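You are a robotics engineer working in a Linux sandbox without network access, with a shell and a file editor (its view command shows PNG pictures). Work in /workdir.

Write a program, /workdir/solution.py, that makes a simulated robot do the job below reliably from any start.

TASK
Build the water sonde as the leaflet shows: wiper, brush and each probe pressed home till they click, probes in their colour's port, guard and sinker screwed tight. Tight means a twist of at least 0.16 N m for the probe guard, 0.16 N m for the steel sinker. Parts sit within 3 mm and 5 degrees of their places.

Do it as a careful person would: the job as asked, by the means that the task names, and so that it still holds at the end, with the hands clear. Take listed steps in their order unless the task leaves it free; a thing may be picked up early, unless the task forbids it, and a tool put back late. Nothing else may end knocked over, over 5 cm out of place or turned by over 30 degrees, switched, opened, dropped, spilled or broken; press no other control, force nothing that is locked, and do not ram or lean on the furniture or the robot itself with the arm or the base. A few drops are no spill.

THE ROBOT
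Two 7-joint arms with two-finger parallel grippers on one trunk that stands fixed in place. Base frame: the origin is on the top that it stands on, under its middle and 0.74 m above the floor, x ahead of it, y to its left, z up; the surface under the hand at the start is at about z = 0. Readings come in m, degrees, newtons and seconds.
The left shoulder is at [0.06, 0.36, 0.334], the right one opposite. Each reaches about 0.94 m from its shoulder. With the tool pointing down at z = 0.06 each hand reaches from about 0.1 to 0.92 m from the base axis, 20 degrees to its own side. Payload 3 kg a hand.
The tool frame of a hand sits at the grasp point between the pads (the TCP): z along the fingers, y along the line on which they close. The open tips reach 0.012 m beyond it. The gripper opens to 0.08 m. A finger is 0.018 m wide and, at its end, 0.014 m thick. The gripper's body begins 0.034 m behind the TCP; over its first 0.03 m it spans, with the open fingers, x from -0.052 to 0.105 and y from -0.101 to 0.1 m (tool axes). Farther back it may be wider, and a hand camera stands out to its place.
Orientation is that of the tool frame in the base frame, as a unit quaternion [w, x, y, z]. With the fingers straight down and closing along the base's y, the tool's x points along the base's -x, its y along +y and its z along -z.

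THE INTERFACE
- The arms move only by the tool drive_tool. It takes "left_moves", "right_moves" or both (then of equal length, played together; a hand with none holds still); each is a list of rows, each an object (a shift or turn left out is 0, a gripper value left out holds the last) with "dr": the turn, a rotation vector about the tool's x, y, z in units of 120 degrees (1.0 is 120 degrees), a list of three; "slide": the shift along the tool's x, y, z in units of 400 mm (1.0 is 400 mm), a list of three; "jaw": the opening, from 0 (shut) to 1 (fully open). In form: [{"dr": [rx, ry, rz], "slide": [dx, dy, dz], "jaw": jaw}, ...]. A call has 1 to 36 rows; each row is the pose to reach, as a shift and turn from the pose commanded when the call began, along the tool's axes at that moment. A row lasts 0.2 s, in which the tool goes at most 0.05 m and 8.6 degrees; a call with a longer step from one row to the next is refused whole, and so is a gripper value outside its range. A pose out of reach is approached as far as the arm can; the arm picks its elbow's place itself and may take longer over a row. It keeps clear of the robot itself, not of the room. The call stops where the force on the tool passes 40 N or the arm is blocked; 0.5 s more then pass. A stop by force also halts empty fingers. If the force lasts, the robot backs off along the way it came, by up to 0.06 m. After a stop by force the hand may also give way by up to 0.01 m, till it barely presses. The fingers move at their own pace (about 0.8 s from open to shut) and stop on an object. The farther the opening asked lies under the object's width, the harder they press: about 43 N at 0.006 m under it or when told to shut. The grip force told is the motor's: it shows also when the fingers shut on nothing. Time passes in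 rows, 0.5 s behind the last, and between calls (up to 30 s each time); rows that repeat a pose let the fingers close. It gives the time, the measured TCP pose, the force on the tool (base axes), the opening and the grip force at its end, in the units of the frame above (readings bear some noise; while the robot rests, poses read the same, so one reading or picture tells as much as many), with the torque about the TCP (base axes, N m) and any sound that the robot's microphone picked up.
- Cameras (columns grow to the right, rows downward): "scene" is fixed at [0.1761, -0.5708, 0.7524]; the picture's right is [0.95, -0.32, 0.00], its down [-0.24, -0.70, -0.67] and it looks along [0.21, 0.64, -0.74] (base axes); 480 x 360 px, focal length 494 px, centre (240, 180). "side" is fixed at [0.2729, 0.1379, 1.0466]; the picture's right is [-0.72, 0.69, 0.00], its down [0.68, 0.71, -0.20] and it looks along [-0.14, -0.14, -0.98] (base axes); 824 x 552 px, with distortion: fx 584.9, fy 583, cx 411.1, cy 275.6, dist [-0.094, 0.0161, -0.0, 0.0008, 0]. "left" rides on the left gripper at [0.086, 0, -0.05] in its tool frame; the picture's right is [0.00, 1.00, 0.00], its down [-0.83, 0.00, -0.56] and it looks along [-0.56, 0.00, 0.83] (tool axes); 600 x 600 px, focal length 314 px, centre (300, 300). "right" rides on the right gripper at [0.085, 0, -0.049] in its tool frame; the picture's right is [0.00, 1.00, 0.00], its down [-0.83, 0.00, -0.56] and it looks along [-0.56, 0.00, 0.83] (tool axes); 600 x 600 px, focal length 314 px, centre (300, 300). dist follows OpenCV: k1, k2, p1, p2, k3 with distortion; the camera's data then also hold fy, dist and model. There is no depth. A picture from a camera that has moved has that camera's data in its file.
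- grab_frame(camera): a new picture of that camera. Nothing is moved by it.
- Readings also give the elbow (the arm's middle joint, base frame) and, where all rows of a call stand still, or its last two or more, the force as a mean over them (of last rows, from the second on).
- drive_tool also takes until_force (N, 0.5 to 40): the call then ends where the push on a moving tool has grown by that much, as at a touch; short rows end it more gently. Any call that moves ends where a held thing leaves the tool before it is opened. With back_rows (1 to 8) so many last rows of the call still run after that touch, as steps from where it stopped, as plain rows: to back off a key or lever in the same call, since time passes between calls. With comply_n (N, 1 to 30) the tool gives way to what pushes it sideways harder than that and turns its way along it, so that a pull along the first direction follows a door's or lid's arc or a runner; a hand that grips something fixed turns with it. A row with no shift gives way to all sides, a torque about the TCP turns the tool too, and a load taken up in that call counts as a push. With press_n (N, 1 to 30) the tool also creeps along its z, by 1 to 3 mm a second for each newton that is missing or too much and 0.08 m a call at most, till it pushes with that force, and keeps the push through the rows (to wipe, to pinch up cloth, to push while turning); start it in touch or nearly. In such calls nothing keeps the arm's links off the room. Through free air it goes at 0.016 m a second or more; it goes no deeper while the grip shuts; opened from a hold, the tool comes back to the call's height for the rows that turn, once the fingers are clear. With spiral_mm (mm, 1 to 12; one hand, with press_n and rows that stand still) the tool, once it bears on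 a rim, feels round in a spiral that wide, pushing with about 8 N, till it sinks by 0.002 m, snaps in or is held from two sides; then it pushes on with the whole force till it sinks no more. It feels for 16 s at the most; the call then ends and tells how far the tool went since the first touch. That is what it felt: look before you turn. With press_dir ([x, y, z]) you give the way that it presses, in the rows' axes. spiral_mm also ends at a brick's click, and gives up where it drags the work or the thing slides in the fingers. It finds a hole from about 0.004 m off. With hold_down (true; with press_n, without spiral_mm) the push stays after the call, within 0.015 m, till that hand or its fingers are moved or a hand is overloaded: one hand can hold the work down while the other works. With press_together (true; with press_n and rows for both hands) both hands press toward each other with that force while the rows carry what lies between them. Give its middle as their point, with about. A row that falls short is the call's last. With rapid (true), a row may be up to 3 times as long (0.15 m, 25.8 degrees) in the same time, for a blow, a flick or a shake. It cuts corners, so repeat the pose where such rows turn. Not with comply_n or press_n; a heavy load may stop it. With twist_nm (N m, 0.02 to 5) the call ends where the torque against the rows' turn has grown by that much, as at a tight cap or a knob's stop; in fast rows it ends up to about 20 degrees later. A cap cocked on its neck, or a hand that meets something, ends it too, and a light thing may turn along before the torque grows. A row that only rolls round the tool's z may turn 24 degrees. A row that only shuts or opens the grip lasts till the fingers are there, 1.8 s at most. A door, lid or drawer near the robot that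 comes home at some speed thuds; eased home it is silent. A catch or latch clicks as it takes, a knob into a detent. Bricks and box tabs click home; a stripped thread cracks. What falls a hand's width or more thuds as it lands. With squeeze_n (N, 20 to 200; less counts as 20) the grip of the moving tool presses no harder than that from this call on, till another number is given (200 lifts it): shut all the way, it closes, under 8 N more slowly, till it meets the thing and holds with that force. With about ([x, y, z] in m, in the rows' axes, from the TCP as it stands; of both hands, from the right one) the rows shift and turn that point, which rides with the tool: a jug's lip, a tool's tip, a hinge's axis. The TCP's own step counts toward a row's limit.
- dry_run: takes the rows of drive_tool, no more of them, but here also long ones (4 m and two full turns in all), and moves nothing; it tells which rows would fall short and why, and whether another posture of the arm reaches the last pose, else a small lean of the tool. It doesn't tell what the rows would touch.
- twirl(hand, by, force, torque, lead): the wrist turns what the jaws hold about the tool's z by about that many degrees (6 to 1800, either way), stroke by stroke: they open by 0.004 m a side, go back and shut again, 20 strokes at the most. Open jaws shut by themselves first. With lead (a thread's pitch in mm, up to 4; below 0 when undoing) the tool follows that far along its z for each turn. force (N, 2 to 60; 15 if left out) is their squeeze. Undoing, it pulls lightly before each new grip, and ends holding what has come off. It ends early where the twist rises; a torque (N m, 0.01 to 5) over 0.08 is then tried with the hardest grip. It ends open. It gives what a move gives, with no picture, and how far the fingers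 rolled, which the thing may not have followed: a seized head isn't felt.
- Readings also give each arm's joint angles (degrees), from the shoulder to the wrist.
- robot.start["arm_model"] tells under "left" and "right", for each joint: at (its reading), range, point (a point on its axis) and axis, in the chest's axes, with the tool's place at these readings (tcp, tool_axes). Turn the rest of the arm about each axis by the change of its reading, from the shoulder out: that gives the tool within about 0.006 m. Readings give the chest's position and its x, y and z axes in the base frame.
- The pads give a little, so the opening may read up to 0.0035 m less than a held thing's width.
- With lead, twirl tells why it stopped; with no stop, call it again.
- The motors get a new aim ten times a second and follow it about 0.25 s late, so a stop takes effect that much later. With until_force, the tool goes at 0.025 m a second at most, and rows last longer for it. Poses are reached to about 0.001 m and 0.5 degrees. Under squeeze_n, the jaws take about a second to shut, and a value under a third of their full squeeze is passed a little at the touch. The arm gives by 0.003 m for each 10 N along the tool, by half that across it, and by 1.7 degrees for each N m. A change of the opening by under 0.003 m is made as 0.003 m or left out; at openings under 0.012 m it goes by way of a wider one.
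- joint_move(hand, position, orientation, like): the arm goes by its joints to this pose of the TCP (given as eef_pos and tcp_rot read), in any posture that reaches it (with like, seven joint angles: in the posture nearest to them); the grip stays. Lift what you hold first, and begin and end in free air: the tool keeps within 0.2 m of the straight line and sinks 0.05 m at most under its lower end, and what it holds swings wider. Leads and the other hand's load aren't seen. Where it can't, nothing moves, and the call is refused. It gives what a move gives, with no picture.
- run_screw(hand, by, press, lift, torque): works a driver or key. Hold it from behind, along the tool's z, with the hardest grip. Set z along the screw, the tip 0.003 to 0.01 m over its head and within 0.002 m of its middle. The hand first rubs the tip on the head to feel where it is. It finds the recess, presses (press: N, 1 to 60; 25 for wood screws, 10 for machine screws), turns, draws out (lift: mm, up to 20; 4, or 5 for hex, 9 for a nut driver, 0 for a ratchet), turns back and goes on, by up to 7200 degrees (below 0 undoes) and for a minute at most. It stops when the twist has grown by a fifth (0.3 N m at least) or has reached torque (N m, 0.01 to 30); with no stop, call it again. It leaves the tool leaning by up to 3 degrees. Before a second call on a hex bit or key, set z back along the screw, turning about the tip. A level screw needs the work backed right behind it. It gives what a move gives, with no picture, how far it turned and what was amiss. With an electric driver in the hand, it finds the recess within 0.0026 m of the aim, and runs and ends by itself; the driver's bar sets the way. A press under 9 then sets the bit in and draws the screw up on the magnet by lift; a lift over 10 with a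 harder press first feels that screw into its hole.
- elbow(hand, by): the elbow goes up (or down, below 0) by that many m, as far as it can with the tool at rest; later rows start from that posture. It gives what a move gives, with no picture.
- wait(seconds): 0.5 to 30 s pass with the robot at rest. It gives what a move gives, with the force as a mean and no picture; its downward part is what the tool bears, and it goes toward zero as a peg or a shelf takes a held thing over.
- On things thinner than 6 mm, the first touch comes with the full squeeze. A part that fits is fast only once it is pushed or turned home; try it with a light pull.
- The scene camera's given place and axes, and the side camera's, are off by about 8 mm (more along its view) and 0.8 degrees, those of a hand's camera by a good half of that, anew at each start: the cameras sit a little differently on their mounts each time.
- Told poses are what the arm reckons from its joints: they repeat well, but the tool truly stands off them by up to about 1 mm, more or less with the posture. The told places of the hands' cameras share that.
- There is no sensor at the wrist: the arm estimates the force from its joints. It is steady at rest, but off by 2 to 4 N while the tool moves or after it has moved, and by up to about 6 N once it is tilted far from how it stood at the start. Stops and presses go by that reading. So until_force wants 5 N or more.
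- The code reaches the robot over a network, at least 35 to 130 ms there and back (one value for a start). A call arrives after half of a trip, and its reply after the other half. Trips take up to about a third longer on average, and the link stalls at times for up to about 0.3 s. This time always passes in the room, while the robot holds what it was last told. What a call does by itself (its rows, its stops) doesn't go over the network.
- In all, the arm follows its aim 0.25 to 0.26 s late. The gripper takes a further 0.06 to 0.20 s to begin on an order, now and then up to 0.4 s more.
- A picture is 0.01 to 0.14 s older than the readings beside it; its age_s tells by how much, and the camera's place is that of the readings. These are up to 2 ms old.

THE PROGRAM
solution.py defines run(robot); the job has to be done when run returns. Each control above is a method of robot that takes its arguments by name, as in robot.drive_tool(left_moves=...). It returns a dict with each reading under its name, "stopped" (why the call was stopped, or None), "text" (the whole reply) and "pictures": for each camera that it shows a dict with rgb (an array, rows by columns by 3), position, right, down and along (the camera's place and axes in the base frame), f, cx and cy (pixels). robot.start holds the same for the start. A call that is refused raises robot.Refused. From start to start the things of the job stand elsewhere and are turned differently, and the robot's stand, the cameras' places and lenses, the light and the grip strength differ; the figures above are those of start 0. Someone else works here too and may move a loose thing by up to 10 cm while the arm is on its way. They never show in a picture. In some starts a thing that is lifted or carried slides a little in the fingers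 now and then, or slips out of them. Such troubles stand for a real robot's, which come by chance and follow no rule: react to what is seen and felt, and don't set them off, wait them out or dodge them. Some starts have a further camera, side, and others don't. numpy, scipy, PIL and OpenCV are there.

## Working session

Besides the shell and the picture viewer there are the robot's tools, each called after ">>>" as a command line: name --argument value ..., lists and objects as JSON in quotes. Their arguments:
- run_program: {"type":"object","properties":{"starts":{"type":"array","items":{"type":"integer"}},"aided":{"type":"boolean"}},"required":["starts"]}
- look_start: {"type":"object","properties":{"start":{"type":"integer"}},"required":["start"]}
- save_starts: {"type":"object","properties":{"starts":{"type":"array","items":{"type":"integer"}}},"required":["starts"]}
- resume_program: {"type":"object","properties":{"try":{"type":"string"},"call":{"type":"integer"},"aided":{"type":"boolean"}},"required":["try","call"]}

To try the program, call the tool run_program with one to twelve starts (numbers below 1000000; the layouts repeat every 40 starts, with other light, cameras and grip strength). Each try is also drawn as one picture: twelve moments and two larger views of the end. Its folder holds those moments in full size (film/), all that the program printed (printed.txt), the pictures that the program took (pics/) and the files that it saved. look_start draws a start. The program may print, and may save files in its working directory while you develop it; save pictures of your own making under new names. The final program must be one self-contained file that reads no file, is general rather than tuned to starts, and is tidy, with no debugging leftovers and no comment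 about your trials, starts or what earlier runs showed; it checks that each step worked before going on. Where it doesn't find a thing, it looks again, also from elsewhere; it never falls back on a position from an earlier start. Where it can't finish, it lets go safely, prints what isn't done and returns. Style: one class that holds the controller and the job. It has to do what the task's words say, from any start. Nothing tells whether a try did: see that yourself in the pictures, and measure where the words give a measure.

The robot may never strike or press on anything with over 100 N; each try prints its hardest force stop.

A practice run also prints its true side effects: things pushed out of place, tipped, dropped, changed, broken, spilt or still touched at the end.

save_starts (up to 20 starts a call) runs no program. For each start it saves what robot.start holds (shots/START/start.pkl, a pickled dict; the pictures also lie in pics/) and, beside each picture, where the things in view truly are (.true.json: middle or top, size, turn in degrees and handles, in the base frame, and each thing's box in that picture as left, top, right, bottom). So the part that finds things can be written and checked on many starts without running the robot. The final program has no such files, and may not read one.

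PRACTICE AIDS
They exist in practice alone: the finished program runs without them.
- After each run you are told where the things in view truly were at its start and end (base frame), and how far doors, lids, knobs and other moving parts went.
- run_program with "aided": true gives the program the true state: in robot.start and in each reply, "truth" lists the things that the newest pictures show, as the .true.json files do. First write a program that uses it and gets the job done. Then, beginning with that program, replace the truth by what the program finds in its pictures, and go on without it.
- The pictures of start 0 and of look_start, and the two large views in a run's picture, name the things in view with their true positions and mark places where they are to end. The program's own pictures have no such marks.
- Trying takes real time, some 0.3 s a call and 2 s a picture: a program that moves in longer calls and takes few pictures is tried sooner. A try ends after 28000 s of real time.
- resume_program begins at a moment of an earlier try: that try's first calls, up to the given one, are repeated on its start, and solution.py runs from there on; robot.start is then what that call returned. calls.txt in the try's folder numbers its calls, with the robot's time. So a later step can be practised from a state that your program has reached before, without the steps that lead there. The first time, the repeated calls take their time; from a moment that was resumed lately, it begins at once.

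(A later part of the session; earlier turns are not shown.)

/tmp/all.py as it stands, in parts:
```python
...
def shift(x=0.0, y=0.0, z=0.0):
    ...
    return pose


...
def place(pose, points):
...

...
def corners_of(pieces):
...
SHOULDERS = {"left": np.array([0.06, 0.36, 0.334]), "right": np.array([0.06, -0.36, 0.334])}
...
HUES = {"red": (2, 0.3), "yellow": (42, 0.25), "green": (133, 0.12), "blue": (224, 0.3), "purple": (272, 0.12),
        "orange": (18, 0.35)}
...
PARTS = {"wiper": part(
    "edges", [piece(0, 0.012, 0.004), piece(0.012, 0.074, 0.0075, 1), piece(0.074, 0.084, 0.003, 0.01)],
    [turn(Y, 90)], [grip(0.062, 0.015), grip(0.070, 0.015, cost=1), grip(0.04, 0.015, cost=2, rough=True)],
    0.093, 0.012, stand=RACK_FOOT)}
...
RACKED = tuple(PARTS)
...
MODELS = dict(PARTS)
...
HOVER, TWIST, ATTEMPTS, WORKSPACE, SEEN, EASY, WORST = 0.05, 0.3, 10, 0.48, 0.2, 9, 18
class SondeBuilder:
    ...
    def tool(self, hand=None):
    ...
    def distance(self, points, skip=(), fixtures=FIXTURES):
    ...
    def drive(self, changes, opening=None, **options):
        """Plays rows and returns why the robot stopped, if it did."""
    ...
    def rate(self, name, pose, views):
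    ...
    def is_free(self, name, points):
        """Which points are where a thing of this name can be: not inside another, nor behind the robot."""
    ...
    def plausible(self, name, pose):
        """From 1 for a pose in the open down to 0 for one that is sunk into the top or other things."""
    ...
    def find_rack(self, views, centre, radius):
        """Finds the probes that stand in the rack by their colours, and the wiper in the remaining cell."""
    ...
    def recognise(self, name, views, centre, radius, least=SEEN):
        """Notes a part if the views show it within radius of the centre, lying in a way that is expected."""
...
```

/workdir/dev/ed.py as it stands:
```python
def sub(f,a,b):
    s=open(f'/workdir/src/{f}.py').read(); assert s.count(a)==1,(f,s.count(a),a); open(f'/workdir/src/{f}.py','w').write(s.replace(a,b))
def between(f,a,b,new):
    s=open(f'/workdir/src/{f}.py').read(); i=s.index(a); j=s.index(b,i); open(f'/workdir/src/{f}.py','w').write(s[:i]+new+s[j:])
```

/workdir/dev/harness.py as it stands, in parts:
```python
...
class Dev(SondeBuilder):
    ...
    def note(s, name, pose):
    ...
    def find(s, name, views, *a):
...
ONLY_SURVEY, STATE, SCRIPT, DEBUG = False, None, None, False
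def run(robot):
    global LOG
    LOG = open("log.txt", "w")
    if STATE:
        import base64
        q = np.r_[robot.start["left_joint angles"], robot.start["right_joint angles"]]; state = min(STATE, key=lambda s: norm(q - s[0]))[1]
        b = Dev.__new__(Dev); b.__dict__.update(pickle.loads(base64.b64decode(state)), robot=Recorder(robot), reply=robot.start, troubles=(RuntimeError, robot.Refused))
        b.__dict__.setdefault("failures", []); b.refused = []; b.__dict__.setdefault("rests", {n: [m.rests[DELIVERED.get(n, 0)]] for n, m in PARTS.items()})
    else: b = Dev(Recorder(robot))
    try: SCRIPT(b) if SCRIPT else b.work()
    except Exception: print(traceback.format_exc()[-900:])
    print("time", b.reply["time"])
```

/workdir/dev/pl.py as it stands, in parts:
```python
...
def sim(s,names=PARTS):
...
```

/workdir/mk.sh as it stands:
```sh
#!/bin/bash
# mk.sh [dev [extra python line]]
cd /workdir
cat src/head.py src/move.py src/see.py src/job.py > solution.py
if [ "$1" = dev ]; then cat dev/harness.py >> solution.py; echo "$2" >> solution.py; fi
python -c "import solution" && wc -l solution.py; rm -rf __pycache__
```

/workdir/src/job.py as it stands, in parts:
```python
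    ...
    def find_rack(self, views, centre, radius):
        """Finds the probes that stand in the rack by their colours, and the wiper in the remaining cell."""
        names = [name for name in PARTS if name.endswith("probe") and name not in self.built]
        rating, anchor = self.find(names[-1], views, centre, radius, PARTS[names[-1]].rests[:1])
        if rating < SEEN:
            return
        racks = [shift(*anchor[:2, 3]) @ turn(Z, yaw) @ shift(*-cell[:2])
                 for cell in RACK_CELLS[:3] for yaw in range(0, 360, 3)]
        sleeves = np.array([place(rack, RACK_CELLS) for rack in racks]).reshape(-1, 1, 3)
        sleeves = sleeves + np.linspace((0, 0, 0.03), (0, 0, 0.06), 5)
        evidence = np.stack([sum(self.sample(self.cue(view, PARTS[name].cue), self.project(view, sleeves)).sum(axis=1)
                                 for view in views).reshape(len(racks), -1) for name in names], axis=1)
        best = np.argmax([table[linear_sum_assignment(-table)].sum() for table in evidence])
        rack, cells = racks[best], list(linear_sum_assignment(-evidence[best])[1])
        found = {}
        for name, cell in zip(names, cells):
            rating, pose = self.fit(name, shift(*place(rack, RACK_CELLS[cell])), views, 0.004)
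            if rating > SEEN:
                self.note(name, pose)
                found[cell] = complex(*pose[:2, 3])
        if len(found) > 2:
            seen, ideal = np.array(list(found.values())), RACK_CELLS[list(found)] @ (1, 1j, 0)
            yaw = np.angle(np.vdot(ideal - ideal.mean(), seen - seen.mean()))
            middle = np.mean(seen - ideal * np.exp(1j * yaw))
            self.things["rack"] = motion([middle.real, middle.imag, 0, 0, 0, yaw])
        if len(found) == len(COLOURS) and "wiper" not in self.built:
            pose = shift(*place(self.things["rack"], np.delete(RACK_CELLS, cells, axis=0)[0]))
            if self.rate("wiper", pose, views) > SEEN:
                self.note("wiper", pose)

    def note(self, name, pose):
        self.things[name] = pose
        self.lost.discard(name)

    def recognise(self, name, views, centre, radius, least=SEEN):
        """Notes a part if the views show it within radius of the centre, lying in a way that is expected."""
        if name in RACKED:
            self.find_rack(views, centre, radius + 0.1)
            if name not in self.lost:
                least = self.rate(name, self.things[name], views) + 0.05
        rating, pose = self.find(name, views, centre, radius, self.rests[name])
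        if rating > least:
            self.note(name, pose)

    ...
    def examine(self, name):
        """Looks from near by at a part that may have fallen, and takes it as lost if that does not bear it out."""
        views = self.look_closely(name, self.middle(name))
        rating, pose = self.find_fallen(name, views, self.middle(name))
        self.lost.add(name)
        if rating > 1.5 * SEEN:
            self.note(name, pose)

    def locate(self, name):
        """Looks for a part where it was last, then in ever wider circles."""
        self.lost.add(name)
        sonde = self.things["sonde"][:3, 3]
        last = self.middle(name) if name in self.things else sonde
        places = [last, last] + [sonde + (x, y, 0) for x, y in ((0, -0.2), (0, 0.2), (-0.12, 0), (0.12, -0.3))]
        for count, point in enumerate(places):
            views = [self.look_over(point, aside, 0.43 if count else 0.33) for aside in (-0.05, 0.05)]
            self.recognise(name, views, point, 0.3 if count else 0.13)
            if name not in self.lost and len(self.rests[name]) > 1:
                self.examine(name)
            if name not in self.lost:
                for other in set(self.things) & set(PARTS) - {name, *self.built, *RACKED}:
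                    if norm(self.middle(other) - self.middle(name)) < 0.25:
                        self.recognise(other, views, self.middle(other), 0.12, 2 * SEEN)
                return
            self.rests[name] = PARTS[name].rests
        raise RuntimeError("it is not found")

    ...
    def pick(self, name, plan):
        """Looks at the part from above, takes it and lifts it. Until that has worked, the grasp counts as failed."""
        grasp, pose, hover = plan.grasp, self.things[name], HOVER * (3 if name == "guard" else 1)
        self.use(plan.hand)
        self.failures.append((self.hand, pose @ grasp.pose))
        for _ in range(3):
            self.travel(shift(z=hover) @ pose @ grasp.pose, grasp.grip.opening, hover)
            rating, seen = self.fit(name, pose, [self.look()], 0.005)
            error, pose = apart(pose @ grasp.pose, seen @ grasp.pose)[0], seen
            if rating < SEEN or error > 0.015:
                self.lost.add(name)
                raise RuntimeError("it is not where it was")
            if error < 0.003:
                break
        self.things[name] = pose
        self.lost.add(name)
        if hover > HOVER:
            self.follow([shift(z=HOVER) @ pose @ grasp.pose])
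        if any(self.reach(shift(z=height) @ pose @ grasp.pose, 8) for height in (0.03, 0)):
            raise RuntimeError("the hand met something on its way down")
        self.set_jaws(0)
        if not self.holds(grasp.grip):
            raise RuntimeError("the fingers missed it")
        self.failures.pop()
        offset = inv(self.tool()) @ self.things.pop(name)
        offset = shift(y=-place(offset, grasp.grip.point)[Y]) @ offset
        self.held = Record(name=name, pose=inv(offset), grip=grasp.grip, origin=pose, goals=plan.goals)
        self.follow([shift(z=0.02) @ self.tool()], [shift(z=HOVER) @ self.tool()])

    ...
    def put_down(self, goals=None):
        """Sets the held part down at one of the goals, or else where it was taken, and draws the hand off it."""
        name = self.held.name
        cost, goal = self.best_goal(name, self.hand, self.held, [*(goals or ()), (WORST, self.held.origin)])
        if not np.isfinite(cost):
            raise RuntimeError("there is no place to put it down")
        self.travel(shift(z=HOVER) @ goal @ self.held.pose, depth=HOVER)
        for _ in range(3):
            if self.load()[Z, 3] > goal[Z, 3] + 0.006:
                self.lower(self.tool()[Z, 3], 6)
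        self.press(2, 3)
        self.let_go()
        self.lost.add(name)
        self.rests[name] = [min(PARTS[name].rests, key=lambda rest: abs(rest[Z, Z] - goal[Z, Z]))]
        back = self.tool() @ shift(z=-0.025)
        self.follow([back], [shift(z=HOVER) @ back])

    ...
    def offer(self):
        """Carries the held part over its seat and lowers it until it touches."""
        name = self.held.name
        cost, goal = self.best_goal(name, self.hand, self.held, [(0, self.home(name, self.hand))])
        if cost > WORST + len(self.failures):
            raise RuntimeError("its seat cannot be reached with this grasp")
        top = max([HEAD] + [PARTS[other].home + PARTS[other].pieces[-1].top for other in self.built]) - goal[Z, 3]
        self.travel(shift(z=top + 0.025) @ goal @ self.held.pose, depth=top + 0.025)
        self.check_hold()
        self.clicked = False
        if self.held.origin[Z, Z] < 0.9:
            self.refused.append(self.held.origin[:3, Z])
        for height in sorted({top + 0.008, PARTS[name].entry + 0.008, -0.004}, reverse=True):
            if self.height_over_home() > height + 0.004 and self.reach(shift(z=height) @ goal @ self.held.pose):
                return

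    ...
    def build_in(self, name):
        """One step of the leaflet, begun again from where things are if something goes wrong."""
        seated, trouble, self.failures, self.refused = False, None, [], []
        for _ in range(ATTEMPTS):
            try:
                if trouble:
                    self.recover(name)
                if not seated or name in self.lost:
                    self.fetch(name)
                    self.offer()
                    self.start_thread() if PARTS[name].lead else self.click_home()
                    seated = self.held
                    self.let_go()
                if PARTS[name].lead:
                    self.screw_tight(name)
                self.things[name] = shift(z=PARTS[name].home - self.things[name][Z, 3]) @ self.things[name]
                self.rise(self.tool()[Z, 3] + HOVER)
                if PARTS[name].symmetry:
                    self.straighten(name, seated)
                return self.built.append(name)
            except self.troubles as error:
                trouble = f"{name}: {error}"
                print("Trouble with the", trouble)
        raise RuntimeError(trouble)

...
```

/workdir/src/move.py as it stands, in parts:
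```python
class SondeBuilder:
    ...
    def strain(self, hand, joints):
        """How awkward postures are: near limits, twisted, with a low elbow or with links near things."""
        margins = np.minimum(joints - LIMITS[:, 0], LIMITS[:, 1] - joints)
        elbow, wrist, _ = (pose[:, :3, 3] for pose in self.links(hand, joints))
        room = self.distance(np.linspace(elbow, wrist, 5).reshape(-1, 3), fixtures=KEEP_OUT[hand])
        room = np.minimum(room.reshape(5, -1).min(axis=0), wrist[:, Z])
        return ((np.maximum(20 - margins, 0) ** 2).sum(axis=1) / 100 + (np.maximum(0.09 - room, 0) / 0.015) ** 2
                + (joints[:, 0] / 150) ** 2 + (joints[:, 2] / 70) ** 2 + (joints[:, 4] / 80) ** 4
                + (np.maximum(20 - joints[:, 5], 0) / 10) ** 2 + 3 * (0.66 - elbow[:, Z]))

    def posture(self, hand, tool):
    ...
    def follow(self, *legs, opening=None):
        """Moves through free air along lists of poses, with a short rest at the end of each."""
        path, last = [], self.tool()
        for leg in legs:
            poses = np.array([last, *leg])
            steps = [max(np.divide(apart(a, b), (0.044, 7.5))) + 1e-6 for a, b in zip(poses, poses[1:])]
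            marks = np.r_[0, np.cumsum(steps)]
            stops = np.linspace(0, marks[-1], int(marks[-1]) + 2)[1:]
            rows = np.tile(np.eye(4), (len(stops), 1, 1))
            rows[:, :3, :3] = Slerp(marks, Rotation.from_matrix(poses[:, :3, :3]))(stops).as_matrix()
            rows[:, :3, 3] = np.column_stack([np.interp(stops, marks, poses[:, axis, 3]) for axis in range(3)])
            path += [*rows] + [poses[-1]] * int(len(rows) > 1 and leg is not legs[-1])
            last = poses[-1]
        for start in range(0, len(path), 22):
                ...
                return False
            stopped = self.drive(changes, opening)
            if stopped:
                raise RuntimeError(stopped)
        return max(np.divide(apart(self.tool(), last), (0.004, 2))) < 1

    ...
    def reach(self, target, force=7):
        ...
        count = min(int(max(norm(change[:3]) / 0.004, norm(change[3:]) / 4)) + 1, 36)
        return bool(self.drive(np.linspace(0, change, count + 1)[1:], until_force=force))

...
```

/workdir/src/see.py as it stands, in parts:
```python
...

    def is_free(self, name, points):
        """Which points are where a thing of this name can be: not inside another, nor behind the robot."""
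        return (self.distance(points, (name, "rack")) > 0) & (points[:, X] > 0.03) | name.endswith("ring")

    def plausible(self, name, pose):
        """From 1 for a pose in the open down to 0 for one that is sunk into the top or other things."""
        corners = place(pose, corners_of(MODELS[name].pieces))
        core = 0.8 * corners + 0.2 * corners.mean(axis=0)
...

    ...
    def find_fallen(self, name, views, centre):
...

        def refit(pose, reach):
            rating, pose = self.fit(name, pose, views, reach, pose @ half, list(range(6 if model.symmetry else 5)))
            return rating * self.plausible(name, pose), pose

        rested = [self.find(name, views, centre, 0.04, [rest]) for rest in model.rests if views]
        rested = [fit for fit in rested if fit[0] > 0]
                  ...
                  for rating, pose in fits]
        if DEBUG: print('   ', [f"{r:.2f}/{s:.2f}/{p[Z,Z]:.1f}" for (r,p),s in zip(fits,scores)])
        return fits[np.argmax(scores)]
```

```bash
cat > /tmp/e.py <<'E'
from ed import *
sub('see','''        if DEBUG: print('   ', [f"{r:.2f}/{s:.2f}/{p[Z,Z]:.1f}" for (r,p),s in zip(fits,scores)])\n''','')
between('see','    def is_free(','    def plausible','''    def is_free(self, name, points):
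        """Which points are where a thing of this name can be: not inside another, and among the robot's
        grey parts only if it has a colour."""
        behind = -0.1 if MODELS[name].cue in HUES else 0.03
        return (self.distance(points, (name, "rack")) > 0) & (points[:, X] > behind) | name.endswith("ring")

''')
sub('see','''            return rating * self.plausible(name, pose), pose

        rested''','''            corners = place(pose, corners_of(model.pieces))
            supported = min(corners[:, Z].min(), self.distance(corners, (name,)).min()) < 0.006
            return rating * self.plausible(name, pose) * supported, pose

        rested''')
sub('job','''        if name in RACKED:
            self.find_rack(views, centre, radius + 0.1)
            if name not in self.lost:
                least = self.rate(name, self.things[name], views) + 0.05
        rating, pose = self.find(name, views, centre, radius, self.rests[name])
''','''        if name in RACKED:
            self.find_rack(views, centre, radius + 0.1)
            if name not in self.lost:
                least = self.rate(name, self.things[name], views) + 0.05
        rests = PARTS[name].rests[1:] if name in RACKED else self.rests[name]
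        rating, pose = self.find(name, views, centre, radius, rests)
''')
sub('job','''        if rating > 1.5 * SEEN:
            self.note(name, pose)''','''        if rating > (2.5 if PARTS[name].cue in HUES else 1.5) * SEEN:
            self.note(name, pose)''')
sub('job','''for aside in (-0.05, 0.05)]
            self.recognise(name, views, point, 0.3 if count else 0.13)
            if name not in self.lost and len(self.rests[name]) > 1:''','''for aside in (-0.09, 0.09)]
            fallen = len(self.rests[name]) > 1
            self.recognise(name, views, point, 0.3 if count else 0.13, SEEN if fallen else 2 * SEEN)
            if name not in self.lost and fallen:''')
sub('job','''            if rating > SEEN:
                self.note(name, pose)
                found[cell]''','''            if rating > 2 * SEEN:
                self.note(name, pose)
                found[cell]''')
sub('job','''        self.failures.append((self.hand, pose @ grasp.pose))
        for _ in range(3):''','''        self.failures.append((self.hand, pose @ grasp.pose))
        self.lost.add(name)
        for _ in range(3):''')
sub('job','''                self.lost.add(name)
                raise RuntimeError("it is not where it was")''','''                raise RuntimeError("it is not where it was")''')
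sub('job','''        self.things[name] = pose
        self.lost.add(name)
        if hover''','''        self.things[name] = pose
        if hover''')
sub('job','back = self.tool() @ shift(z=-0.025)','back = self.tool() @ shift(z=-0.045)')
sub('move','''            if stopped:
                raise RuntimeError(stopped)''','''            if stopped:
                self.bumps += 1
                raise RuntimeError(stopped)''')
sub('move','''        self.clicked = False
        self.things''','''        self.clicked, self.bumps = False, 0
        self.things''')
sub('job','''        seated, trouble, self.failures, self.refused = False, None, [], []
        for _ in range(ATTEMPTS):
            try:''','''        seated, trouble, self.failures, self.refused = False, None, [], []
        for _ in range(ATTEMPTS):
            if self.bumps > 2:
                break
            try:''')
sub('move','''        return bool(self.drive(np.linspace(0, change, count + 1)[1:], until_force=force))''','''        touched = self.drive(np.linspace(0, change, count + 1)[1:], until_force=force)
        if "out of reach" in self.reply["text"]:
            raise RuntimeError("a pose is out of reach")
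        return bool(touched)''')
sub('move','''        """How awkward postures are: near limits, twisted, with a low elbow or with links near things."""''','''        """How awkward postures are: near limits, twisted, with a low elbow, or near things or the other arm."""''')
sub('move','''        return ((np.maximum(20 - margins''','''        berth = norm(wrist - SHOULDERS[hand] * (1, -1, 1), axis=1)
        return ((np.maximum(20 - margins''')
sub('move','''+ 3 * (0.66 - elbow[:, Z]))''','''+ 3 * (0.66 - elbow[:, Z])
                + (np.maximum(0.27 - berth, 0) / 0.022) ** 2)''')
E
/tmp/py /tmp/e.py; cd /workdir; sed -i 's/b.__dict__.setdefault("failures", \[\]);/b.__dict__.setdefault("failures", []); b.bumps = 0;/' dev/harness.py; cat dev/sv.py; grep -h "out of reach" runs/03[12]*/log.txt runs/02[5-9]*/log.txt | grep until_force | cut -c1-250
```

```text
from fake import *
import fake,os,re
# offline check of the survey's perception on recorded tries
for d in sorted(sum((glob.glob(f'/workdir/runs/{a}*') for a in sys.argv[1:]),[])):
    S=sorted(glob.glob(d+'/state_*.pkl'),key=lambda p:int(re.findall(r'\d+',p)[-1]))
    if not S: continue
    N=int(re.findall(r'\d+',S[0])[-1]); b=restored(S[0]); run=d.split('/')[-1]; rec=records(run); fake.LOG=open('/dev/null','w'); V=[]
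    for n,(name,kw,r) in enumerate(rec[:N+1]):
        if isinstance(r,str): continue
        for t in r.get('truth') or []: b.robot.truth[t['name']]=t
        if name=='grab_frame' and kw['camera'] in b.seats:
            v=b.make_view(decode(r)['pictures'][kw['camera']],kw['camera'],0.08); v.n=n
            if v.tool[2,3]>0.4: V.append(v)
    b.things={'sonde':b.things['sonde']}; b.lost=set(PARTS); b.rests={n:[m.rests[DELIVERED.get(n,0)]] for n,m in PARTS.items()}; c=b.things['sonde'][:3,3]
    b.find_leaflet(V); b.find_rack(V,c,WORKSPACE)
    for n in DELIVERED: b.recognise(n,V,c,WORKSPACE)
    e=lambda n: norm(b.middle(n)-b.robot.truth[TRUE[n]]['centre'])*1e3 if n in b.things and TRUE[n] in b.robot.truth else -1
    print(run,b.lost or '',' '.join(f"{n[:2]}{e(n):.1f}" for n in PARTS),flush=True)
  #296 t478.6 l 5 {'until_force': 8} p[0.1840 -0.2824 0.0575] F[0 -1 0] Tz0.20 g0.058 q[72 40 7 105 13 33 -85] left hand out of reach, approached as far as the arm can: row 3 (row 3: the arm would meet the robot's body; short by 0.003 m and 0.0 degre
```

```bash
cat > /tmp/e.py <<'E'
from ed import *
sub('move','''        berth = norm(wrist - SHOULDERS[hand] * (1, -1, 1), axis=1)
''','''        berth = norm(np.maximum(wrist - SHOULDERS[hand] * (1, -1, 1), (-1, -1, 0)), axis=1)
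''')
sub('move','(np.maximum(0.27 - berth, 0) / 0.022) ** 2','(np.maximum(0.255 - berth, 0) / 0.02) ** 2')
E
/tmp/py /tmp/e.py; cd /workdir/dev; cat > /tmp/a.py <<'E'
from pl import *
import fake
fake.LOG=open('/dev/null','w')
for s in range(int(sys.argv[1]),40,2): sim(s)
E
(./py /tmp/a.py 0 > /tmp/o0 & ./py /tmp/a.py 1 > /tmp/o1; wait); sort -n /tmp/o0 /tmp/o1
```

```text
0 r:2 r:3 r:3 r:2 r:2 r:4 l:4 l45:5S>l:1 l12:8 19s
1 r:2 r:2 r:3 r:2 r:2 r:4 lw12:7 r35:8S>r:1 l:4 19s
2 r-12:3 r:5 r:3 r:3 r:4 r:5 r-12:5 rx55:10S>l:2 l12:3 29s
3 r:2 r:2 r:3 r:2 r:2 r:4 r:4 r45:5S>l:2 l:2 19s
4 r:2 r:3 r:3 r:2 r:2 r:4 l:4 l35~:8S>l:1 l:2 19s
5 r:2 r:2 r:3 r:2 r:2 r:4 rw:5 l80:11S>l:1 l:2 20s
6 r:2 r:4 r:3 r:2 r:3 r:4 l:5 r45~:9S>l:2 l:7 26s
7 l:3 l-12:5 l:3 r:3 l-12:4 r:5 r:4 l67~:10S>l:1 l:3 31s
8 r:2 r:4 r:3 r:3 r:2 r:4 l:4 lx92:5L>r35:6S>l:2 l:4 24s
9 r-35:7 r45:8 r-25:6 r-45:10 r-35:9 r55:4L>r-92:2L>r-80:14 rw-25:6 r35:6S>r:4 r12:4 40s
10 r12:3 r12:5 r:3 r12:4 r:3 r:4 r:3 r67:7S>r:2 l:4 23s
11 r:2 r:3 r:3 r:2 r:2 r:4 rw:6 r67:8S>r:1 r:2 21s
12 r:2 r12:4 r:3 r:3 r:2 r:4 r:4 r55:6S>l:3 l12:3 19s
13 r:2 r:2 r:3 r:2 r:2 r:4 r:5 lx92:5L>l35:4S>l:1 l12:6 21s
14 r-35:6 r-35:7 r-25:5 r-25:8 r-25:7 r55:4L>r-92:2L>r-80:14 rw-25:7 r35:4S>r:4 r-12:4 37s
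15 r:2 r:4 r:3 r:2 r:2 r:4 r:3 r55~:8S>l:2 l:2 19s
16 r:2 r:3 r:3 r:2 r:2 r:4 r:4 r35:4S>l:2 l:3 18s
17 r:2 r:3 r:3 r:2 r:2 r:4 r:4 l80:10S>l:1 l:3 18s
18 r:2 r:3 r:3 r:2 r:2 r:4 rw:6 l80:9S>l:1 l:2 18s
19 r:2 r:2 r:3 r:2 r:2 r:4 rw12:6 lx-92:6L>r35:5S>l:2 l:2 24s
20 r12:3 r:5 r:3 r:3 r:4 r:5 l:4 r80:9S>r:2 r-25:5 33s
21 r:2 r:3 r:3 r:2 r:2 r:4 r:3 rx45:9S>l:2 l:2 22s
22 r:2 r:2 r:3 r:2 r:2 r:4 rx12:13S>r-25:8 r35:5S>l:2 l:2 31s
23 r:2 r:4 r:3 r:2 r:3 r:4 lw:6 rx45:10S>r:1 r-12:3 26s
24 r:2 r:3 r:3 r:2 r:2 r:4 r:3 rx-80:11S>r:1 l25:7 23s
25 r-12:3 r:5 r:3 r:3 r:4 r:5 l:4 l45~:9S>l:2 l:2 27s
26 r:2 r:3 r:3 r:2 r:2 r:4 rw:5 l35:6S>l:1 l:2 18s
27 r:2 r:2 r:3 r:2 r:2 r:4 l:4 r35:6S>r:1 l:3 18s
28 r:3 r12:5 r:3 r:4 r:2 r:4 r:3 l45:6S>l:1 l:2 19s
29 r-12:3 r:5 l:3 r:3 l:3 l:5 rx:10S>rw12:5 lx92:7L>r35:5S>r:2 l:3 39s
30 r:2 r:3 r:3 r:2 r:2 r:4 l:5 l67:7S>l:1 l25:5 19s
31 r:2 r:2 r:3 r:2 r:2 r:4 rw:6 l80:5L>r35:5S>l:2 l:2 24s
32 r:2 r:2 r:3 r:2 r:2 r:4 r:3 l35~:7S>l:1 l:2 19s
33 r-12:3 r-12:5 r:3 r:3 r:4 r:5 rw12:6 lx-92:7L>r35:5S>r:2 r12:3 32s
34 r:2 r:3 r:3 r:2 r:2 r:4 l:4 l35:6S>l:1 l:2 19s
35 r:2 r:3 r:3 r:2 r:2 r:4 r:4 lx92:5L>r35:4S>r:2 r:3 22s
36 r:2 r:2 r:3 r:2 r:2 r:4 lw:6 r35:4S>l:2 l:3 19s
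37 r:2 r:3 r:3 r:2 r:2 r:4 r:3 rx55:9S>r:1 l:3 21s
38 r12:3 r12:5 r:3 r12:4 r:3 r:4 l:5 lx-35:8S>l:2 l:3 25s
39 r:2 r:3 r:3 r:3 r:2 r:4 r:4 r35:4S>l:2 l:2 18s
```

```bash
cd /workdir/dev; (./py sv.py 032_start10[0-4] 032_start106 > /tmp/o0 & ./py sv.py 032_start10[7-9] 032_start11 > /tmp/o1; wait); cat /tmp/o0 /tmp/o1; cd ..; ./mk.sh dev
```

```text
032_start100  wi1.3 re1.1 ye0.7 gr1.1 bl0.6 pu1.3 br0.5 gu1.9 si0.5
032_start101  wi0.6 re1.1 ye0.5 gr0.8 bl1.3 pu1.2 br0.5 gu1.3 si0.9
032_start102  wi0.7 re0.8 ye1.0 gr0.5 bl0.7 pu0.6 br0.6 gu1.4 si1.2
032_start103  wi1.4 re1.6 ye0.6 gr1.4 bl1.0 pu0.1 br2.1 gu2.5 si1.7
032_start104  wi1.9 re1.8 ye1.8 gr2.7 bl2.5 pu2.3 br1.4 gu1.6 si1.3
032_start106  wi0.4 re1.2 ye0.0 gr0.9 bl1.6 pu0.1 br1.5 gu1.0 si1.9
032_start107  wi1.4 re1.2 ye2.1 gr0.1 bl1.2 pu1.7 br1.8 gu1.1 si1.0
032_start108  wi1.7 re0.8 ye0.6 gr1.5 bl1.8 pu1.0 br1.6 gu2.2 si1.7
032_start109  wi2.3 re2.4 ye1.5 gr2.7 bl2.6 pu2.4 br3.0 gu1.6 si2.3
032_start110  wi0.8 re0.4 ye0.8 gr0.7 bl1.1 pu0.3 br1.3 gu2.5 si1.3
032_start111  wi2.1 re1.9 ye1.9 gr1.3 bl1.2 pu1.6 br1.8 gu1.3 si3.9
1420 solution.py
```

>>> run_program --starts '[112,113,114,115,116,117,118,119,129,134,122,127]' --aided true

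```text
start 112: the program ran to its end; ended at 572 s after 346 calls; force stops 0; side effects: none; picture: runs/033_start112/film.png
truly, at the start (base frame, m): wiper motor middle [0.203, 0.107, 0.052], turned -87.0 degrees; acidity probe middle [0.25, 0.16, 0.047], turned -87.0 degrees; conductivity probe middle [0.197, 0.207, 0.047], turned -87.0 degrees; oxygen probe middle [0.253, 0.11, 0.047], turned -87.0 degrees; turbidity probe middle [0.2, 0.157, 0.047], turned -87.0 degrees; nitrate probe middle [0.247, 0.21, 0.047], turned -87.0 degrees; wiper brush middle [0.345, 0.248, 0.008], turned -163.0 degrees; probe guard middle [0.406, 0.013, 0.043], turned 7.0 degrees; steel sinker middle [0.358, -0.231, 0.011], turned -78.0 degrees; leaflet middle [0.589, -0.092, 0.133], turned -93.0 degrees; bleed knob middle [0.39, 0.46, 0.01], turned -90.0 degrees; vacuum gauge middle [0.4, 0.55, 0.017], turned -90.0 degrees; extraction cartridge middle [0.295, 0.441, 0.047], turned -90.0 degrees; extraction cartridge middle [0.295, 0.487, 0.047], turned -90.0 degrees; extraction cartridge middle [0.295, 0.533, 0.047], turned -90.0 degrees; extraction cartridge middle [0.295, 0.579, 0.047], turned -90.0 degrees
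truly, at the end (base frame, m): wiper motor middle [0.291, 0.0, 0.135], turned -95.0 degrees; acidity probe middle [0.261, 0.0, 0.13], turned -13.0 degrees; conductivity probe middle [0.281, -0.027, 0.13], turned -149.0 degrees; oxygen probe middle [0.314, -0.016, 0.13], turned -14.0 degrees; turbidity probe middle [0.314, 0.017, 0.13], turned -50.0 degrees; nitrate probe middle [0.281, 0.028, 0.13], turned 68.0 degrees; wiper brush middle [0.291, 0.0, 0.176], turned 90.0 degrees; probe guard middle [0.29, 0.0, 0.161], turned 55.0 degrees; steel sinker middle [0.29, 0.0, 0.225], turned 176.0 degrees
The sonde is built.
time 572.0

start 113: the program ran to its end; ended at 912 s after 552 calls; force stops 0; side effects: none; picture: runs/033_start113/film.png
truly, at the start (base frame, m): wiper motor middle [0.16, 0.065, 0.052], turned -58.0 degrees; acidity probe middle [0.176, 0.133, 0.047], turned -58.0 degrees; conductivity probe middle [0.107, 0.149, 0.047], turned -58.0 degrees; oxygen probe middle [0.202, 0.091, 0.047], turned -58.0 degrees; turbidity probe middle [0.133, 0.107, 0.047], turned -58.0 degrees; nitrate probe middle [0.15, 0.176, 0.047], turned -58.0 degrees; wiper brush middle [0.371, -0.271, 0.008], turned -91.0 degrees; probe guard middle [0.269, -0.24, 0.043], turned 130.0 degrees; steel sinker middle [0.47, -0.389, 0.011], turned -104.0 degrees; leaflet middle [0.494, 0.028, 0.133], turned -88.0 degrees
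truly, at the end (base frame, m): wiper motor middle [0.29, -0.1, 0.135], turned -175.0 degrees; acidity probe middle [0.261, -0.1, 0.13], turned 168.0 degrees; conductivity probe middle [0.282, -0.127, 0.13], turned 23.0 degrees; oxygen probe middle [0.314, -0.116, 0.13], turned 150.0 degrees; turbidity probe middle [0.314, -0.082, 0.13], turned 133.0 degrees; nitrate probe middle [0.282, -0.072, 0.13], turned -60.0 degrees; wiper brush middle [0.29, -0.1, 0.176], turned -90.0 degrees; probe guard middle [0.29, -0.1, 0.161], turned -22.0 degrees; steel sinker middle [0.29, -0.1, 0.225], turned -27.0 degrees; leaflet middle [0.604, 0.64, 0.133], turned -90.0 degrees; leaflet middle [0.494, 0.028, 0.133], turned -88.0 degrees
Trouble with the brush: it did not find its seat
Trouble with the guard: the fingers missed it
The sonde is built.
time 911.7

start 114: the program ran to its end; ended at 598 s after 351 calls; force stops 0; side effects: none; picture: runs/033_start114/film.png
truly, at the start (base frame, m): wiper motor middle [0.228, 0.147, 0.052], turned -67.0 degrees; acidity probe middle [0.255, 0.213, 0.047], turned -67.0 degrees; conductivity probe middle [0.189, 0.24, 0.047], turned -67.0 degrees; oxygen probe middle [0.274, 0.167, 0.047], turned -67.0 degrees; turbidity probe middle [0.208, 0.194, 0.047], turned -67.0 degrees; nitrate probe middle [0.235, 0.259, 0.047], turned -67.0 degrees; wiper brush middle [0.357, -0.264, 0.008], turned -75.0 degrees; probe guard middle [0.411, 0.096, 0.043], turned 169.0 degrees; steel sinker middle [0.267, -0.165, 0.011], turned -50.0 degrees; leaflet middle [0.604, 0.0, 0.133], turned -90.0 degrees; bleed knob middle [0.39, 0.46, 0.01], turned -90.0 degrees; extraction cartridge middle [0.295, 0.441, 0.047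], turned -90.0 degrees
truly, at the end (base frame, m): wiper motor middle [0.29, 0.0, 0.135], turned -173.0 degrees; acidity probe middle [0.261, 0.0, 0.13], turned -2.0 degrees; conductivity probe middle [0.281, -0.028, 0.13], turned -161.0 degrees; oxygen probe middle [0.314, -0.017, 0.13], turned -34.0 degrees; turbidity probe middle [0.314, 0.017, 0.13], turned -58.0 degrees; nitrate probe middle [0.281, 0.028, 0.13], turned -94.0 degrees; wiper brush middle [0.29, -0.001, 0.176], turned 90.0 degrees; probe guard middle [0.29, 0.0, 0.161], turned -85.0 degrees; steel sinker middle [0.29, 0.0, 0.225], turned 150.0 degrees
Trouble with the guard: the fingers missed it
The sonde is built.
time 598.3

start 115: the program ran to its end; ended at 644 s after 386 calls; force stops 0; side effects: none; picture: runs/033_start115/film.png
truly, at the start (base frame, m): wiper motor middle [0.227, 0.158, 0.052], turned -96.0 degrees; acidity probe middle [0.282, 0.203, 0.047], turned -96.0 degrees; conductivity probe middle [0.237, 0.258, 0.047], turned -96.0 degrees; oxygen probe middle [0.277, 0.153, 0.047], turned -96.0 degrees; turbidity probe middle [0.232, 0.208, 0.047], turned -96.0 degrees; nitrate probe middle [0.287, 0.253, 0.047], turned -96.0 degrees; wiper brush middle [0.433, -0.334, 0.008], turned 50.0 degrees; probe guard middle [0.1, -0.18, 0.043], turned -43.0 degrees; steel sinker middle [0.394, -0.118, 0.011], turned -128.0 degrees; leaflet middle [0.577, 0.025, 0.133], turned -82.0 degrees; probe block middle [0.257, 0.205, 0.011], turned -96.0 degrees; bleed knob middle [0.39, 0.46, 0.01], turned -90.0 degrees; extraction cartridge middle [0.295, 0.441, 0.047], turned -90.0 degrees
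truly, at the end (base frame, m): wiper motor middle [0.29, 0.0, 0.135], turned -176.0 degrees; acidity probe middle [0.262, 0.0, 0.13], turned 175.0 degrees; conductivity probe middle [0.282, -0.027, 0.13], turned -162.0 degrees; oxygen probe middle [0.314, -0.017, 0.13], turned -28.0 degrees; turbidity probe middle [0.314, 0.017, 0.13], turned -43.0 degrees; nitrate probe middle [0.281, 0.028, 0.13], turned -125.0 degrees; wiper brush middle [0.29, 0.0, 0.176], turned 90.0 degrees; probe guard middle [0.29, 0.0, 0.161], turned -8.0 degrees; steel sinker middle [0.29, 0.0, 0.225], turned -95.0 degrees; leaflet middle [0.604, 0.74, 0.133], turned -90.0 degrees
The sonde is built.
time 644.2

start 116: the program ran to its end; ended at 555 s after 324 calls; force stops 0; side effects: none; picture: runs/033_start116/film.png
truly, at the start (base frame, m): wiper motor middle [0.298, 0.109, 0.052], turned -73.0 degrees; acidity probe middle [0.33, 0.172, 0.047], turned -73.0 degrees; conductivity probe middle [0.268, 0.205, 0.047], turned -73.0 degrees; oxygen probe middle [0.345, 0.124, 0.047], turned -73.0 degrees; turbidity probe middle [0.283, 0.157, 0.047], turned -73.0 degrees; nitrate probe middle [0.316, 0.219, 0.047], turned -73.0 degrees; wiper brush middle [0.12, -0.09, 0.008], turned -138.0 degrees; probe guard middle [0.333, -0.171, 0.043], turned 30.0 degrees; steel sinker middle [0.168, -0.235, 0.011], turned 74.0 degrees; leaflet middle [0.548, 0.087, 0.133], turned -83.0 degrees; bleed knob middle [0.39, 0.46, 0.01], turned -90.0 degrees; extraction cartridge middle [0.295, 0.441, 0.047], turned -90.0 degrees; probe block middle [0.307, 0.164, 0.011], turned -73.0 degrees; extraction cartridge middle [0.295, 0.487, 0.047], turned -90.0 degrees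; vacuum gauge middle [0.4, 0.55, 0.017], turned -90.0 degrees
truly, at the end (base frame, m): wiper motor middle [0.29, 0.0, 0.135], turned 135.0 degrees; acidity probe middle [0.261, 0.0, 0.13], turned -9.0 degrees; conductivity probe middle [0.281, -0.027, 0.13], turned -152.0 degrees; oxygen probe middle [0.314, -0.017, 0.13], turned -18.0 degrees; turbidity probe middle [0.313, 0.017, 0.13], turned 127.0 degrees; nitrate probe middle [0.281, 0.027, 0.13], turned -102.0 degrees; wiper brush middle [0.29, 0.001, 0.176], turned 90.0 degrees; probe guard middle [0.29, 0.0, 0.161], turned -128.0 degrees; steel sinker middle [0.29, 0.0, 0.225], turned 128.0 degrees
The sonde is built.
time 554.8

start 117: the program ran to its end; ended at 577 s after 335 calls; force stops 0; side effects: none; picture: runs/033_start117/film.png
truly, at the start (base frame, m): wiper motor middle [0.279, 0.132, 0.052], turned -117.0 degrees; acidity probe middle [0.346, 0.154, 0.047], turned -117.0 degrees; conductivity probe middle [0.324, 0.222, 0.047], turned -117.0 degrees; oxygen probe middle [0.324, 0.11, 0.047], turned -117.0 degrees; turbidity probe middle [0.302, 0.177, 0.047], turned -117.0 degrees; nitrate probe middle [0.369, 0.199, 0.047], turned -117.0 degrees; wiper brush middle [0.391, -0.09, 0.008], turned 145.0 degrees; probe guard middle [0.203, -0.124, 0.043], turned 144.0 degrees; steel sinker middle [0.322, -0.217, 0.011], turned -80.0 degrees; leaflet middle [0.579, 0.01, 0.133], turned -86.0 degrees; bleed knob middle [0.39, 0.46, 0.01], turned -90.0 degrees; probe block middle [0.324, 0.166, 0.011], turned -117.0 degrees; extraction cartridge middle [0.295, 0.441, 0.047], turned -90.0 degrees; extraction cartridge middle [0.295, 0.487, 0.047], turned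 -90.0 degrees; vacuum gauge middle [0.4, 0.55, 0.017], turned -90.0 degrees; flow valve middle [0.245, 0.441, 0.025], turned -90.0 degrees
truly, at the end (base frame, m): wiper motor middle [0.29, 0.0, 0.135], turned -152.0 degrees; acidity probe middle [0.261, 0.001, 0.13], turned 172.0 degrees; conductivity probe middle [0.281, -0.028, 0.13], turned -150.0 degrees; oxygen probe middle [0.313, -0.016, 0.13], turned -36.0 degrees; turbidity probe middle [0.313, 0.017, 0.13], turned 127.0 degrees; nitrate probe middle [0.281, 0.028, 0.13], turned -145.0 degrees; wiper brush middle [0.29, 0.001, 0.176], turned 90.0 degrees; probe guard middle [0.29, 0.0, 0.161], turned 7.0 degrees; steel sinker middle [0.29, 0.0, 0.225], turned 178.0 degrees
The sonde is built.
time 577.0

start 118: the program ran to its end; ended at 610 s after 358 calls; force stops 0; side effects: none; picture: runs/033_start118/film.png
truly, at the start (base frame, m): wiper motor middle [0.205, 0.27, 0.052], turned -125.0 degrees; acidity probe middle [0.275, 0.282, 0.047], turned -125.0 degrees; conductivity probe middle [0.263, 0.352, 0.047], turned -125.0 degrees; oxygen probe middle [0.246, 0.241, 0.047], turned -125.0 degrees; turbidity probe middle [0.234, 0.311, 0.047], turned -125.0 degrees; nitrate probe middle [0.304, 0.323, 0.047], turned -125.0 degrees; wiper brush middle [0.255, -0.292, 0.008], turned 54.0 degrees; probe guard middle [0.4, -0.039, 0.043], turned 139.0 degrees; steel sinker middle [0.284, -0.083, 0.011], turned 87.0 degrees; leaflet middle [0.599, 0.091, 0.133], turned -90.0 degrees; extraction cartridge middle [0.295, 0.541, 0.047], turned -90.0 degrees; extraction cartridge middle [0.295, 0.587, 0.047], turned -90.0 degrees; bleed knob middle [0.39, 0.56, 0.01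], turned -90.0 degrees; extraction cartridge middle [0.295, 0.633, 0.047], turned -90.0 degrees; flow valve middle [0.245, 0.541, 0.025], turned -90.0 degrees; vacuum gauge middle [0.4, 0.65, 0.017], turned -90.0 degrees
truly, at the end (base frame, m): wiper motor middle [0.29, 0.1, 0.135], turned -135.0 degrees; acidity probe middle [0.26, 0.101, 0.13], turned -7.0 degrees; conductivity probe middle [0.281, 0.072, 0.13], turned 128.0 degrees; oxygen probe middle [0.313, 0.083, 0.13], turned 152.0 degrees; turbidity probe middle [0.314, 0.118, 0.13], turned -46.0 degrees; nitrate probe middle [0.281, 0.128, 0.13], turned -15.0 degrees; wiper brush middle [0.29, 0.099, 0.176], turned 89.0 degrees; probe guard middle [0.29, 0.1, 0.161], turned 9.0 degrees; steel sinker middle [0.29, 0.1, 0.225], turned -119.0 degrees
Trouble with the guard: it is not where it was
The sonde is built.
time 610.5

start 119: the program ran to its end; ended at 657 s after 373 calls; force stops 0; side effects: none; picture: runs/033_start119/film.png
truly, at the start (base frame, m): wiper motor middle [0.163, 0.103, 0.052], turned -73.0 degrees; acidity probe middle [0.196, 0.165, 0.047], turned -73.0 degrees; conductivity probe middle [0.134, 0.198, 0.047], turned -73.0 degrees; oxygen probe middle [0.211, 0.117, 0.047], turned -73.0 degrees; turbidity probe middle [0.149, 0.151, 0.047], turned -73.0 degrees; nitrate probe middle [0.182, 0.213, 0.047], turned -73.0 degrees; wiper brush middle [0.394, 0.117, 0.008], turned -108.0 degrees; probe guard middle [0.264, -0.183, 0.043], turned 58.0 degrees; steel sinker middle [0.371, -0.345, 0.011], turned 135.0 degrees; leaflet middle [0.588, 0.025, 0.133], turned -92.0 degrees; bleed knob middle [0.39, 0.46, 0.01], turned -90.0 degrees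; extraction cartridge middle [0.295, 0.441, 0.047], turned -90.0 degrees; vacuum gauge middle [0.4, 0.55, 0.017], turned -90.0 degrees; extraction cartridge middle [0.295, 0.487, 0.047], turned -90.0 degrees; extraction cartridge middle [0.295, 0.533, 0.047], turned -90.0 degrees; flow valve middle [0.245, 0.441, 0.025], turned -90.0 degrees
truly, at the end (base frame, m): wiper motor middle [0.29, 0.0, 0.135], turned 12.0 degrees; acidity probe middle [0.261, 0.001, 0.13], turned 175.0 degrees; conductivity probe middle [0.281, -0.028, 0.13], turned -154.0 degrees; oxygen probe middle [0.313, -0.016, 0.13], turned -18.0 degrees; turbidity probe middle [0.314, 0.018, 0.13], turned 158.0 degrees; nitrate probe middle [0.281, 0.028, 0.13], turned -101.0 degrees; wiper brush middle [0.29, 0.0, 0.176], turned 90.0 degrees; probe guard middle [0.29, 0.0, 0.161], turned 141.0 degrees; steel sinker middle [0.29, 0.0, 0.225], turned -122.0 degrees; leaflet middle [0.604, 0.74, 0.133], turned -90.0 degrees
Trouble with the guard: the fingers missed it
The sonde is built.
time 657.0

start 129: the program ran to its end; ended at 869 s after 503 calls; force stops 2, the hardest at 40 N; side effects: none; picture: runs/033_start129/film.png
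truly, at the start (base frame, m): wiper motor middle [0.269, -0.404, 0.052], turned -74.0 degrees; acidity probe middle [0.303, -0.342, 0.047], turned -74.0 degrees; conductivity probe middle [0.241, -0.309, 0.047], turned -74.0 degrees; oxygen probe middle [0.317, -0.39, 0.047], turned -74.0 degrees; turbidity probe middle [0.255, -0.356, 0.047], turned -74.0 degrees; nitrate probe middle [0.289, -0.294, 0.047], turned -74.0 degrees; wiper brush middle [0.383, -0.382, 0.008], turned -70.0 degrees; probe guard middle [0.402, -0.688, 0.043], turned -82.0 degrees; steel sinker middle [0.248, -0.694, 0.011], turned 115.0 degrees; vacuum gauge middle [0.4, 0.0, 0.017], turned -90.0 degrees; bleed knob middle [0.39, -0.09, 0.01], turned -90.0 degrees; leaflet middle [0.604, 0.19, 0.133], turned -90.0 degrees; extraction cartridge middle [0.295, -0.063, 0.047], turned -90.0 degrees; extraction cartridge middle [0.295, -0.109, 0.047], turned -90.0 degrees; extraction cartridge middle [0.295, -0.017, 0.047], turned -90.0 degrees; extraction cartridge middle [0.295, 0.029, 0.047], turned -90.0 degrees
truly, at the end (base frame, m): wiper motor middle [0.29, -0.55, 0.135], turned -82.0 degrees; acidity probe middle [0.261, -0.55, 0.13], turned -92.0 degrees; conductivity probe middle [0.281, -0.578, 0.13], turned 162.0 degrees; oxygen probe middle [0.314, -0.567, 0.13], turned -56.0 degrees; turbidity probe middle [0.313, -0.533, 0.13], turned -55.0 degrees; nitrate probe middle [0.281, -0.523, 0.13], turned 9.0 degrees; wiper brush middle [0.29, -0.55, 0.176], turned -90.0 degrees; probe guard middle [0.29, -0.55, 0.161], turned -124.0 degrees; steel sinker middle [0.29, -0.55, 0.225], turned 150.0 degrees; amber vial middle [0.345, 0.609, 0.042], turned -90.0 degrees; amber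 vial middle [0.345, 0.563, 0.042], turned -90.0 degrees
Trouble with the purple probe: a pose is out of reach
Trouble with the brush: the hand met something on its way down
The sonde is built.
time 868.8

start 134: the program ran to its end; ended at 630 s after 364 calls; force stops 1, the hardest at 40 N; side effects: none; picture: runs/033_start134/film.png
truly, at the start (base frame, m): wiper motor middle [0.301, -0.401, 0.052], turned -100.0 degrees; acidity probe middle [0.359, -0.361, 0.047], turned -100.0 degrees; conductivity probe middle [0.319, -0.303, 0.047], turned -100.0 degrees; oxygen probe middle [0.35, -0.41, 0.047], turned -100.0 degrees; turbidity probe middle [0.31, -0.352, 0.047], turned -100.0 degrees; nitrate probe middle [0.368, -0.312, 0.047], turned -100.0 degrees; wiper brush middle [0.433, -0.386, 0.008], turned 67.0 degrees; probe guard middle [0.231, -0.67, 0.043], turned 52.0 degrees; steel sinker middle [0.413, -0.667, 0.011], turned -64.0 degrees; leaflet middle [0.605, -0.519, 0.133], turned -91.0 degrees; probe block middle [0.334, -0.356, 0.011], turned -100.0 degrees; vacuum gauge middle [0.4, 0.0, 0.017], turned -90.0 degrees; bleed knob middle [0.39, -0.09, 0.01], turned -90.0 degrees; extraction cartridge middle [0.295, 0.029, 0.047], turned -90.0 degrees; leaflet middle [0.604, 0.19, 0.133], turned -90.0 degrees; cartridge block middle [0.27, -0.04, 0.009], turned -90.0 degrees
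truly, at the end (base frame, m): wiper motor middle [0.29, -0.55, 0.135], turned -91.0 degrees; acidity probe middle [0.261, -0.551, 0.13], turned -174.0 degrees; conductivity probe middle [0.281, -0.578, 0.13], turned 133.0 degrees; oxygen probe middle [0.314, -0.568, 0.13], turned -91.0 degrees; turbidity probe middle [0.313, -0.533, 0.13], turned -47.0 degrees; nitrate probe middle [0.281, -0.523, 0.13], turned -75.0 degrees; wiper brush middle [0.291, -0.551, 0.176], turned 90.0 degrees; probe guard middle [0.29, -0.55, 0.161], turned 130.0 degrees; steel sinker middle [0.29, -0.55, 0.225], turned -82.0 degrees; amber vial middle [0.345, 0.609, 0.042], turned -90.0 degrees; amber vial middle [0.345, 0.563, 0.042], turned -90.0 degrees
The sonde is built.
time 630.4

start 122: the program ran to its end; ended at 880 s after 513 calls; force stops 1, the hardest at 40 N; side effects: none; picture: runs/033_start122/film.png
truly, at the start (base frame, m): wiper motor middle [0.134, 0.088, 0.052], turned -112.0 degrees; acidity probe middle [0.199, 0.116, 0.047], turned -112.0 degrees; conductivity probe middle [0.171, 0.181, 0.047], turned -112.0 degrees; oxygen probe middle [0.18, 0.07, 0.047], turned -112.0 degrees; turbidity probe middle [0.152, 0.135, 0.047], turned -112.0 degrees; nitrate probe middle [0.217, 0.162, 0.047], turned -112.0 degrees; wiper brush middle [0.367, -0.378, 0.008], turned -130.0 degrees; probe guard middle [0.453, -0.049, 0.043], turned 28.0 degrees; steel sinker middle [0.285, -0.263, 0.011], turned -150.0 degrees; leaflet middle [0.598, -0.118, 0.133], turned -90.0 degrees; bleed knob middle [0.39, 0.36, 0.01], turned -90.0 degrees
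truly, at the end (base frame, m): wiper motor middle [0.29, -0.1, 0.135], turned -162.0 degrees; acidity probe middle [0.262, -0.1, 0.13], turned 154.0 degrees; conductivity probe middle [0.282, -0.127, 0.13], turned -67.0 degrees; oxygen probe middle [0.314, -0.117, 0.13], turned 157.0 degrees; turbidity probe middle [0.313, -0.083, 0.13], turned 137.0 degrees; nitrate probe middle [0.281, -0.072, 0.13], turned -138.0 degrees; wiper brush middle [0.289, -0.1, 0.176], turned -90.0 degrees; probe guard middle [0.454, -0.049, 0.042], turned 29.0 degrees; steel sinker middle [0.285, -0.263, 0.011], turned -150.0 degrees; leaflet middle [0.598, -0.118, 0.133], turned -90.0 degrees; leaflet middle [0.604, 0.64, 0.133], turned -90.0 degrees
Trouble with the guard: the hand met something on its way down
Trouble with the guard: the fingers missed it
Trouble with the guard: the hand met something on its way down
Trouble with the guard: the hand met something on its way down
Trouble with the guard: the hand met something on its way down
Trouble with the guard: the hand met something on its way down
Trouble with the guard: the hand met something on its way down
Trouble with the guard: stopped in row 3 (right hand): the force on the tool passed its limit at 40 N (the readings are from after the stop); the commanded pose is now the measured one
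Trouble with the guard: the hand met something on its way down
Trouble with the guard: the hand met something on its way down
Stopped (guard: the hand met something on its way down). Not built in: guard, sinker
time 879.5

start 127: the program ran to its end; ended at 604 s after 331 calls; force stops 0; side effects: none; picture: runs/033_start127/film.png
truly, at the start (base frame, m): wiper motor middle [0.171, -0.014, 0.052], turned -67.0 degrees; acidity probe middle [0.198, 0.051, 0.047], turned -67.0 degrees; conductivity probe middle [0.133, 0.078, 0.047], turned -67.0 degrees; oxygen probe middle [0.217, 0.005, 0.047], turned -67.0 degrees; turbidity probe middle [0.152, 0.032, 0.047], turned -67.0 degrees; nitrate probe middle [0.179, 0.097, 0.047], turned -67.0 degrees; wiper brush middle [0.333, 0.088, 0.008], turned 81.0 degrees; probe guard middle [0.413, -0.393, 0.043], turned -99.0 degrees; steel sinker middle [0.199, -0.17, 0.011], turned 120.0 degrees; leaflet middle [0.577, -0.067, 0.133], turned -85.0 degrees; bleed knob middle [0.39, 0.36, 0.01], turned -90.0 degrees; extraction cartridge middle [0.295, 0.341, 0.047], turned -90.0 degrees; extraction cartridge middle [0.295, 0.387, 0.047], turned -90.0 degrees; vacuum gauge middle [0.4, 0.45, 0.017], turned -90.0 degrees; extraction cartridge middle [0.295, 0.433, 0.047], turned -90.0 degrees; flow valve middle [0.245, 0.341, 0.025], turned -90.0 degrees
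truly, at the end (base frame, m): wiper motor middle [0.29, -0.1, 0.135], turned -142.0 degrees; acidity probe middle [0.261, -0.1, 0.13], turned 154.0 degrees; conductivity probe middle [0.281, -0.128, 0.13], turned -71.0 degrees; oxygen probe middle [0.313, -0.117, 0.13], turned 140.0 degrees; turbidity probe middle [0.314, -0.083, 0.13], turned 128.0 degrees; nitrate probe middle [0.281, -0.072, 0.13], turned 55.0 degrees; wiper brush middle [0.291, -0.099, 0.176], turned 90.0 degrees; probe guard middle [0.29, -0.1, 0.161], turned 96.0 degrees; steel sinker middle [0.29, -0.1, 0.225], turned -159.0 degrees
The sonde is built.
time 604.3
```

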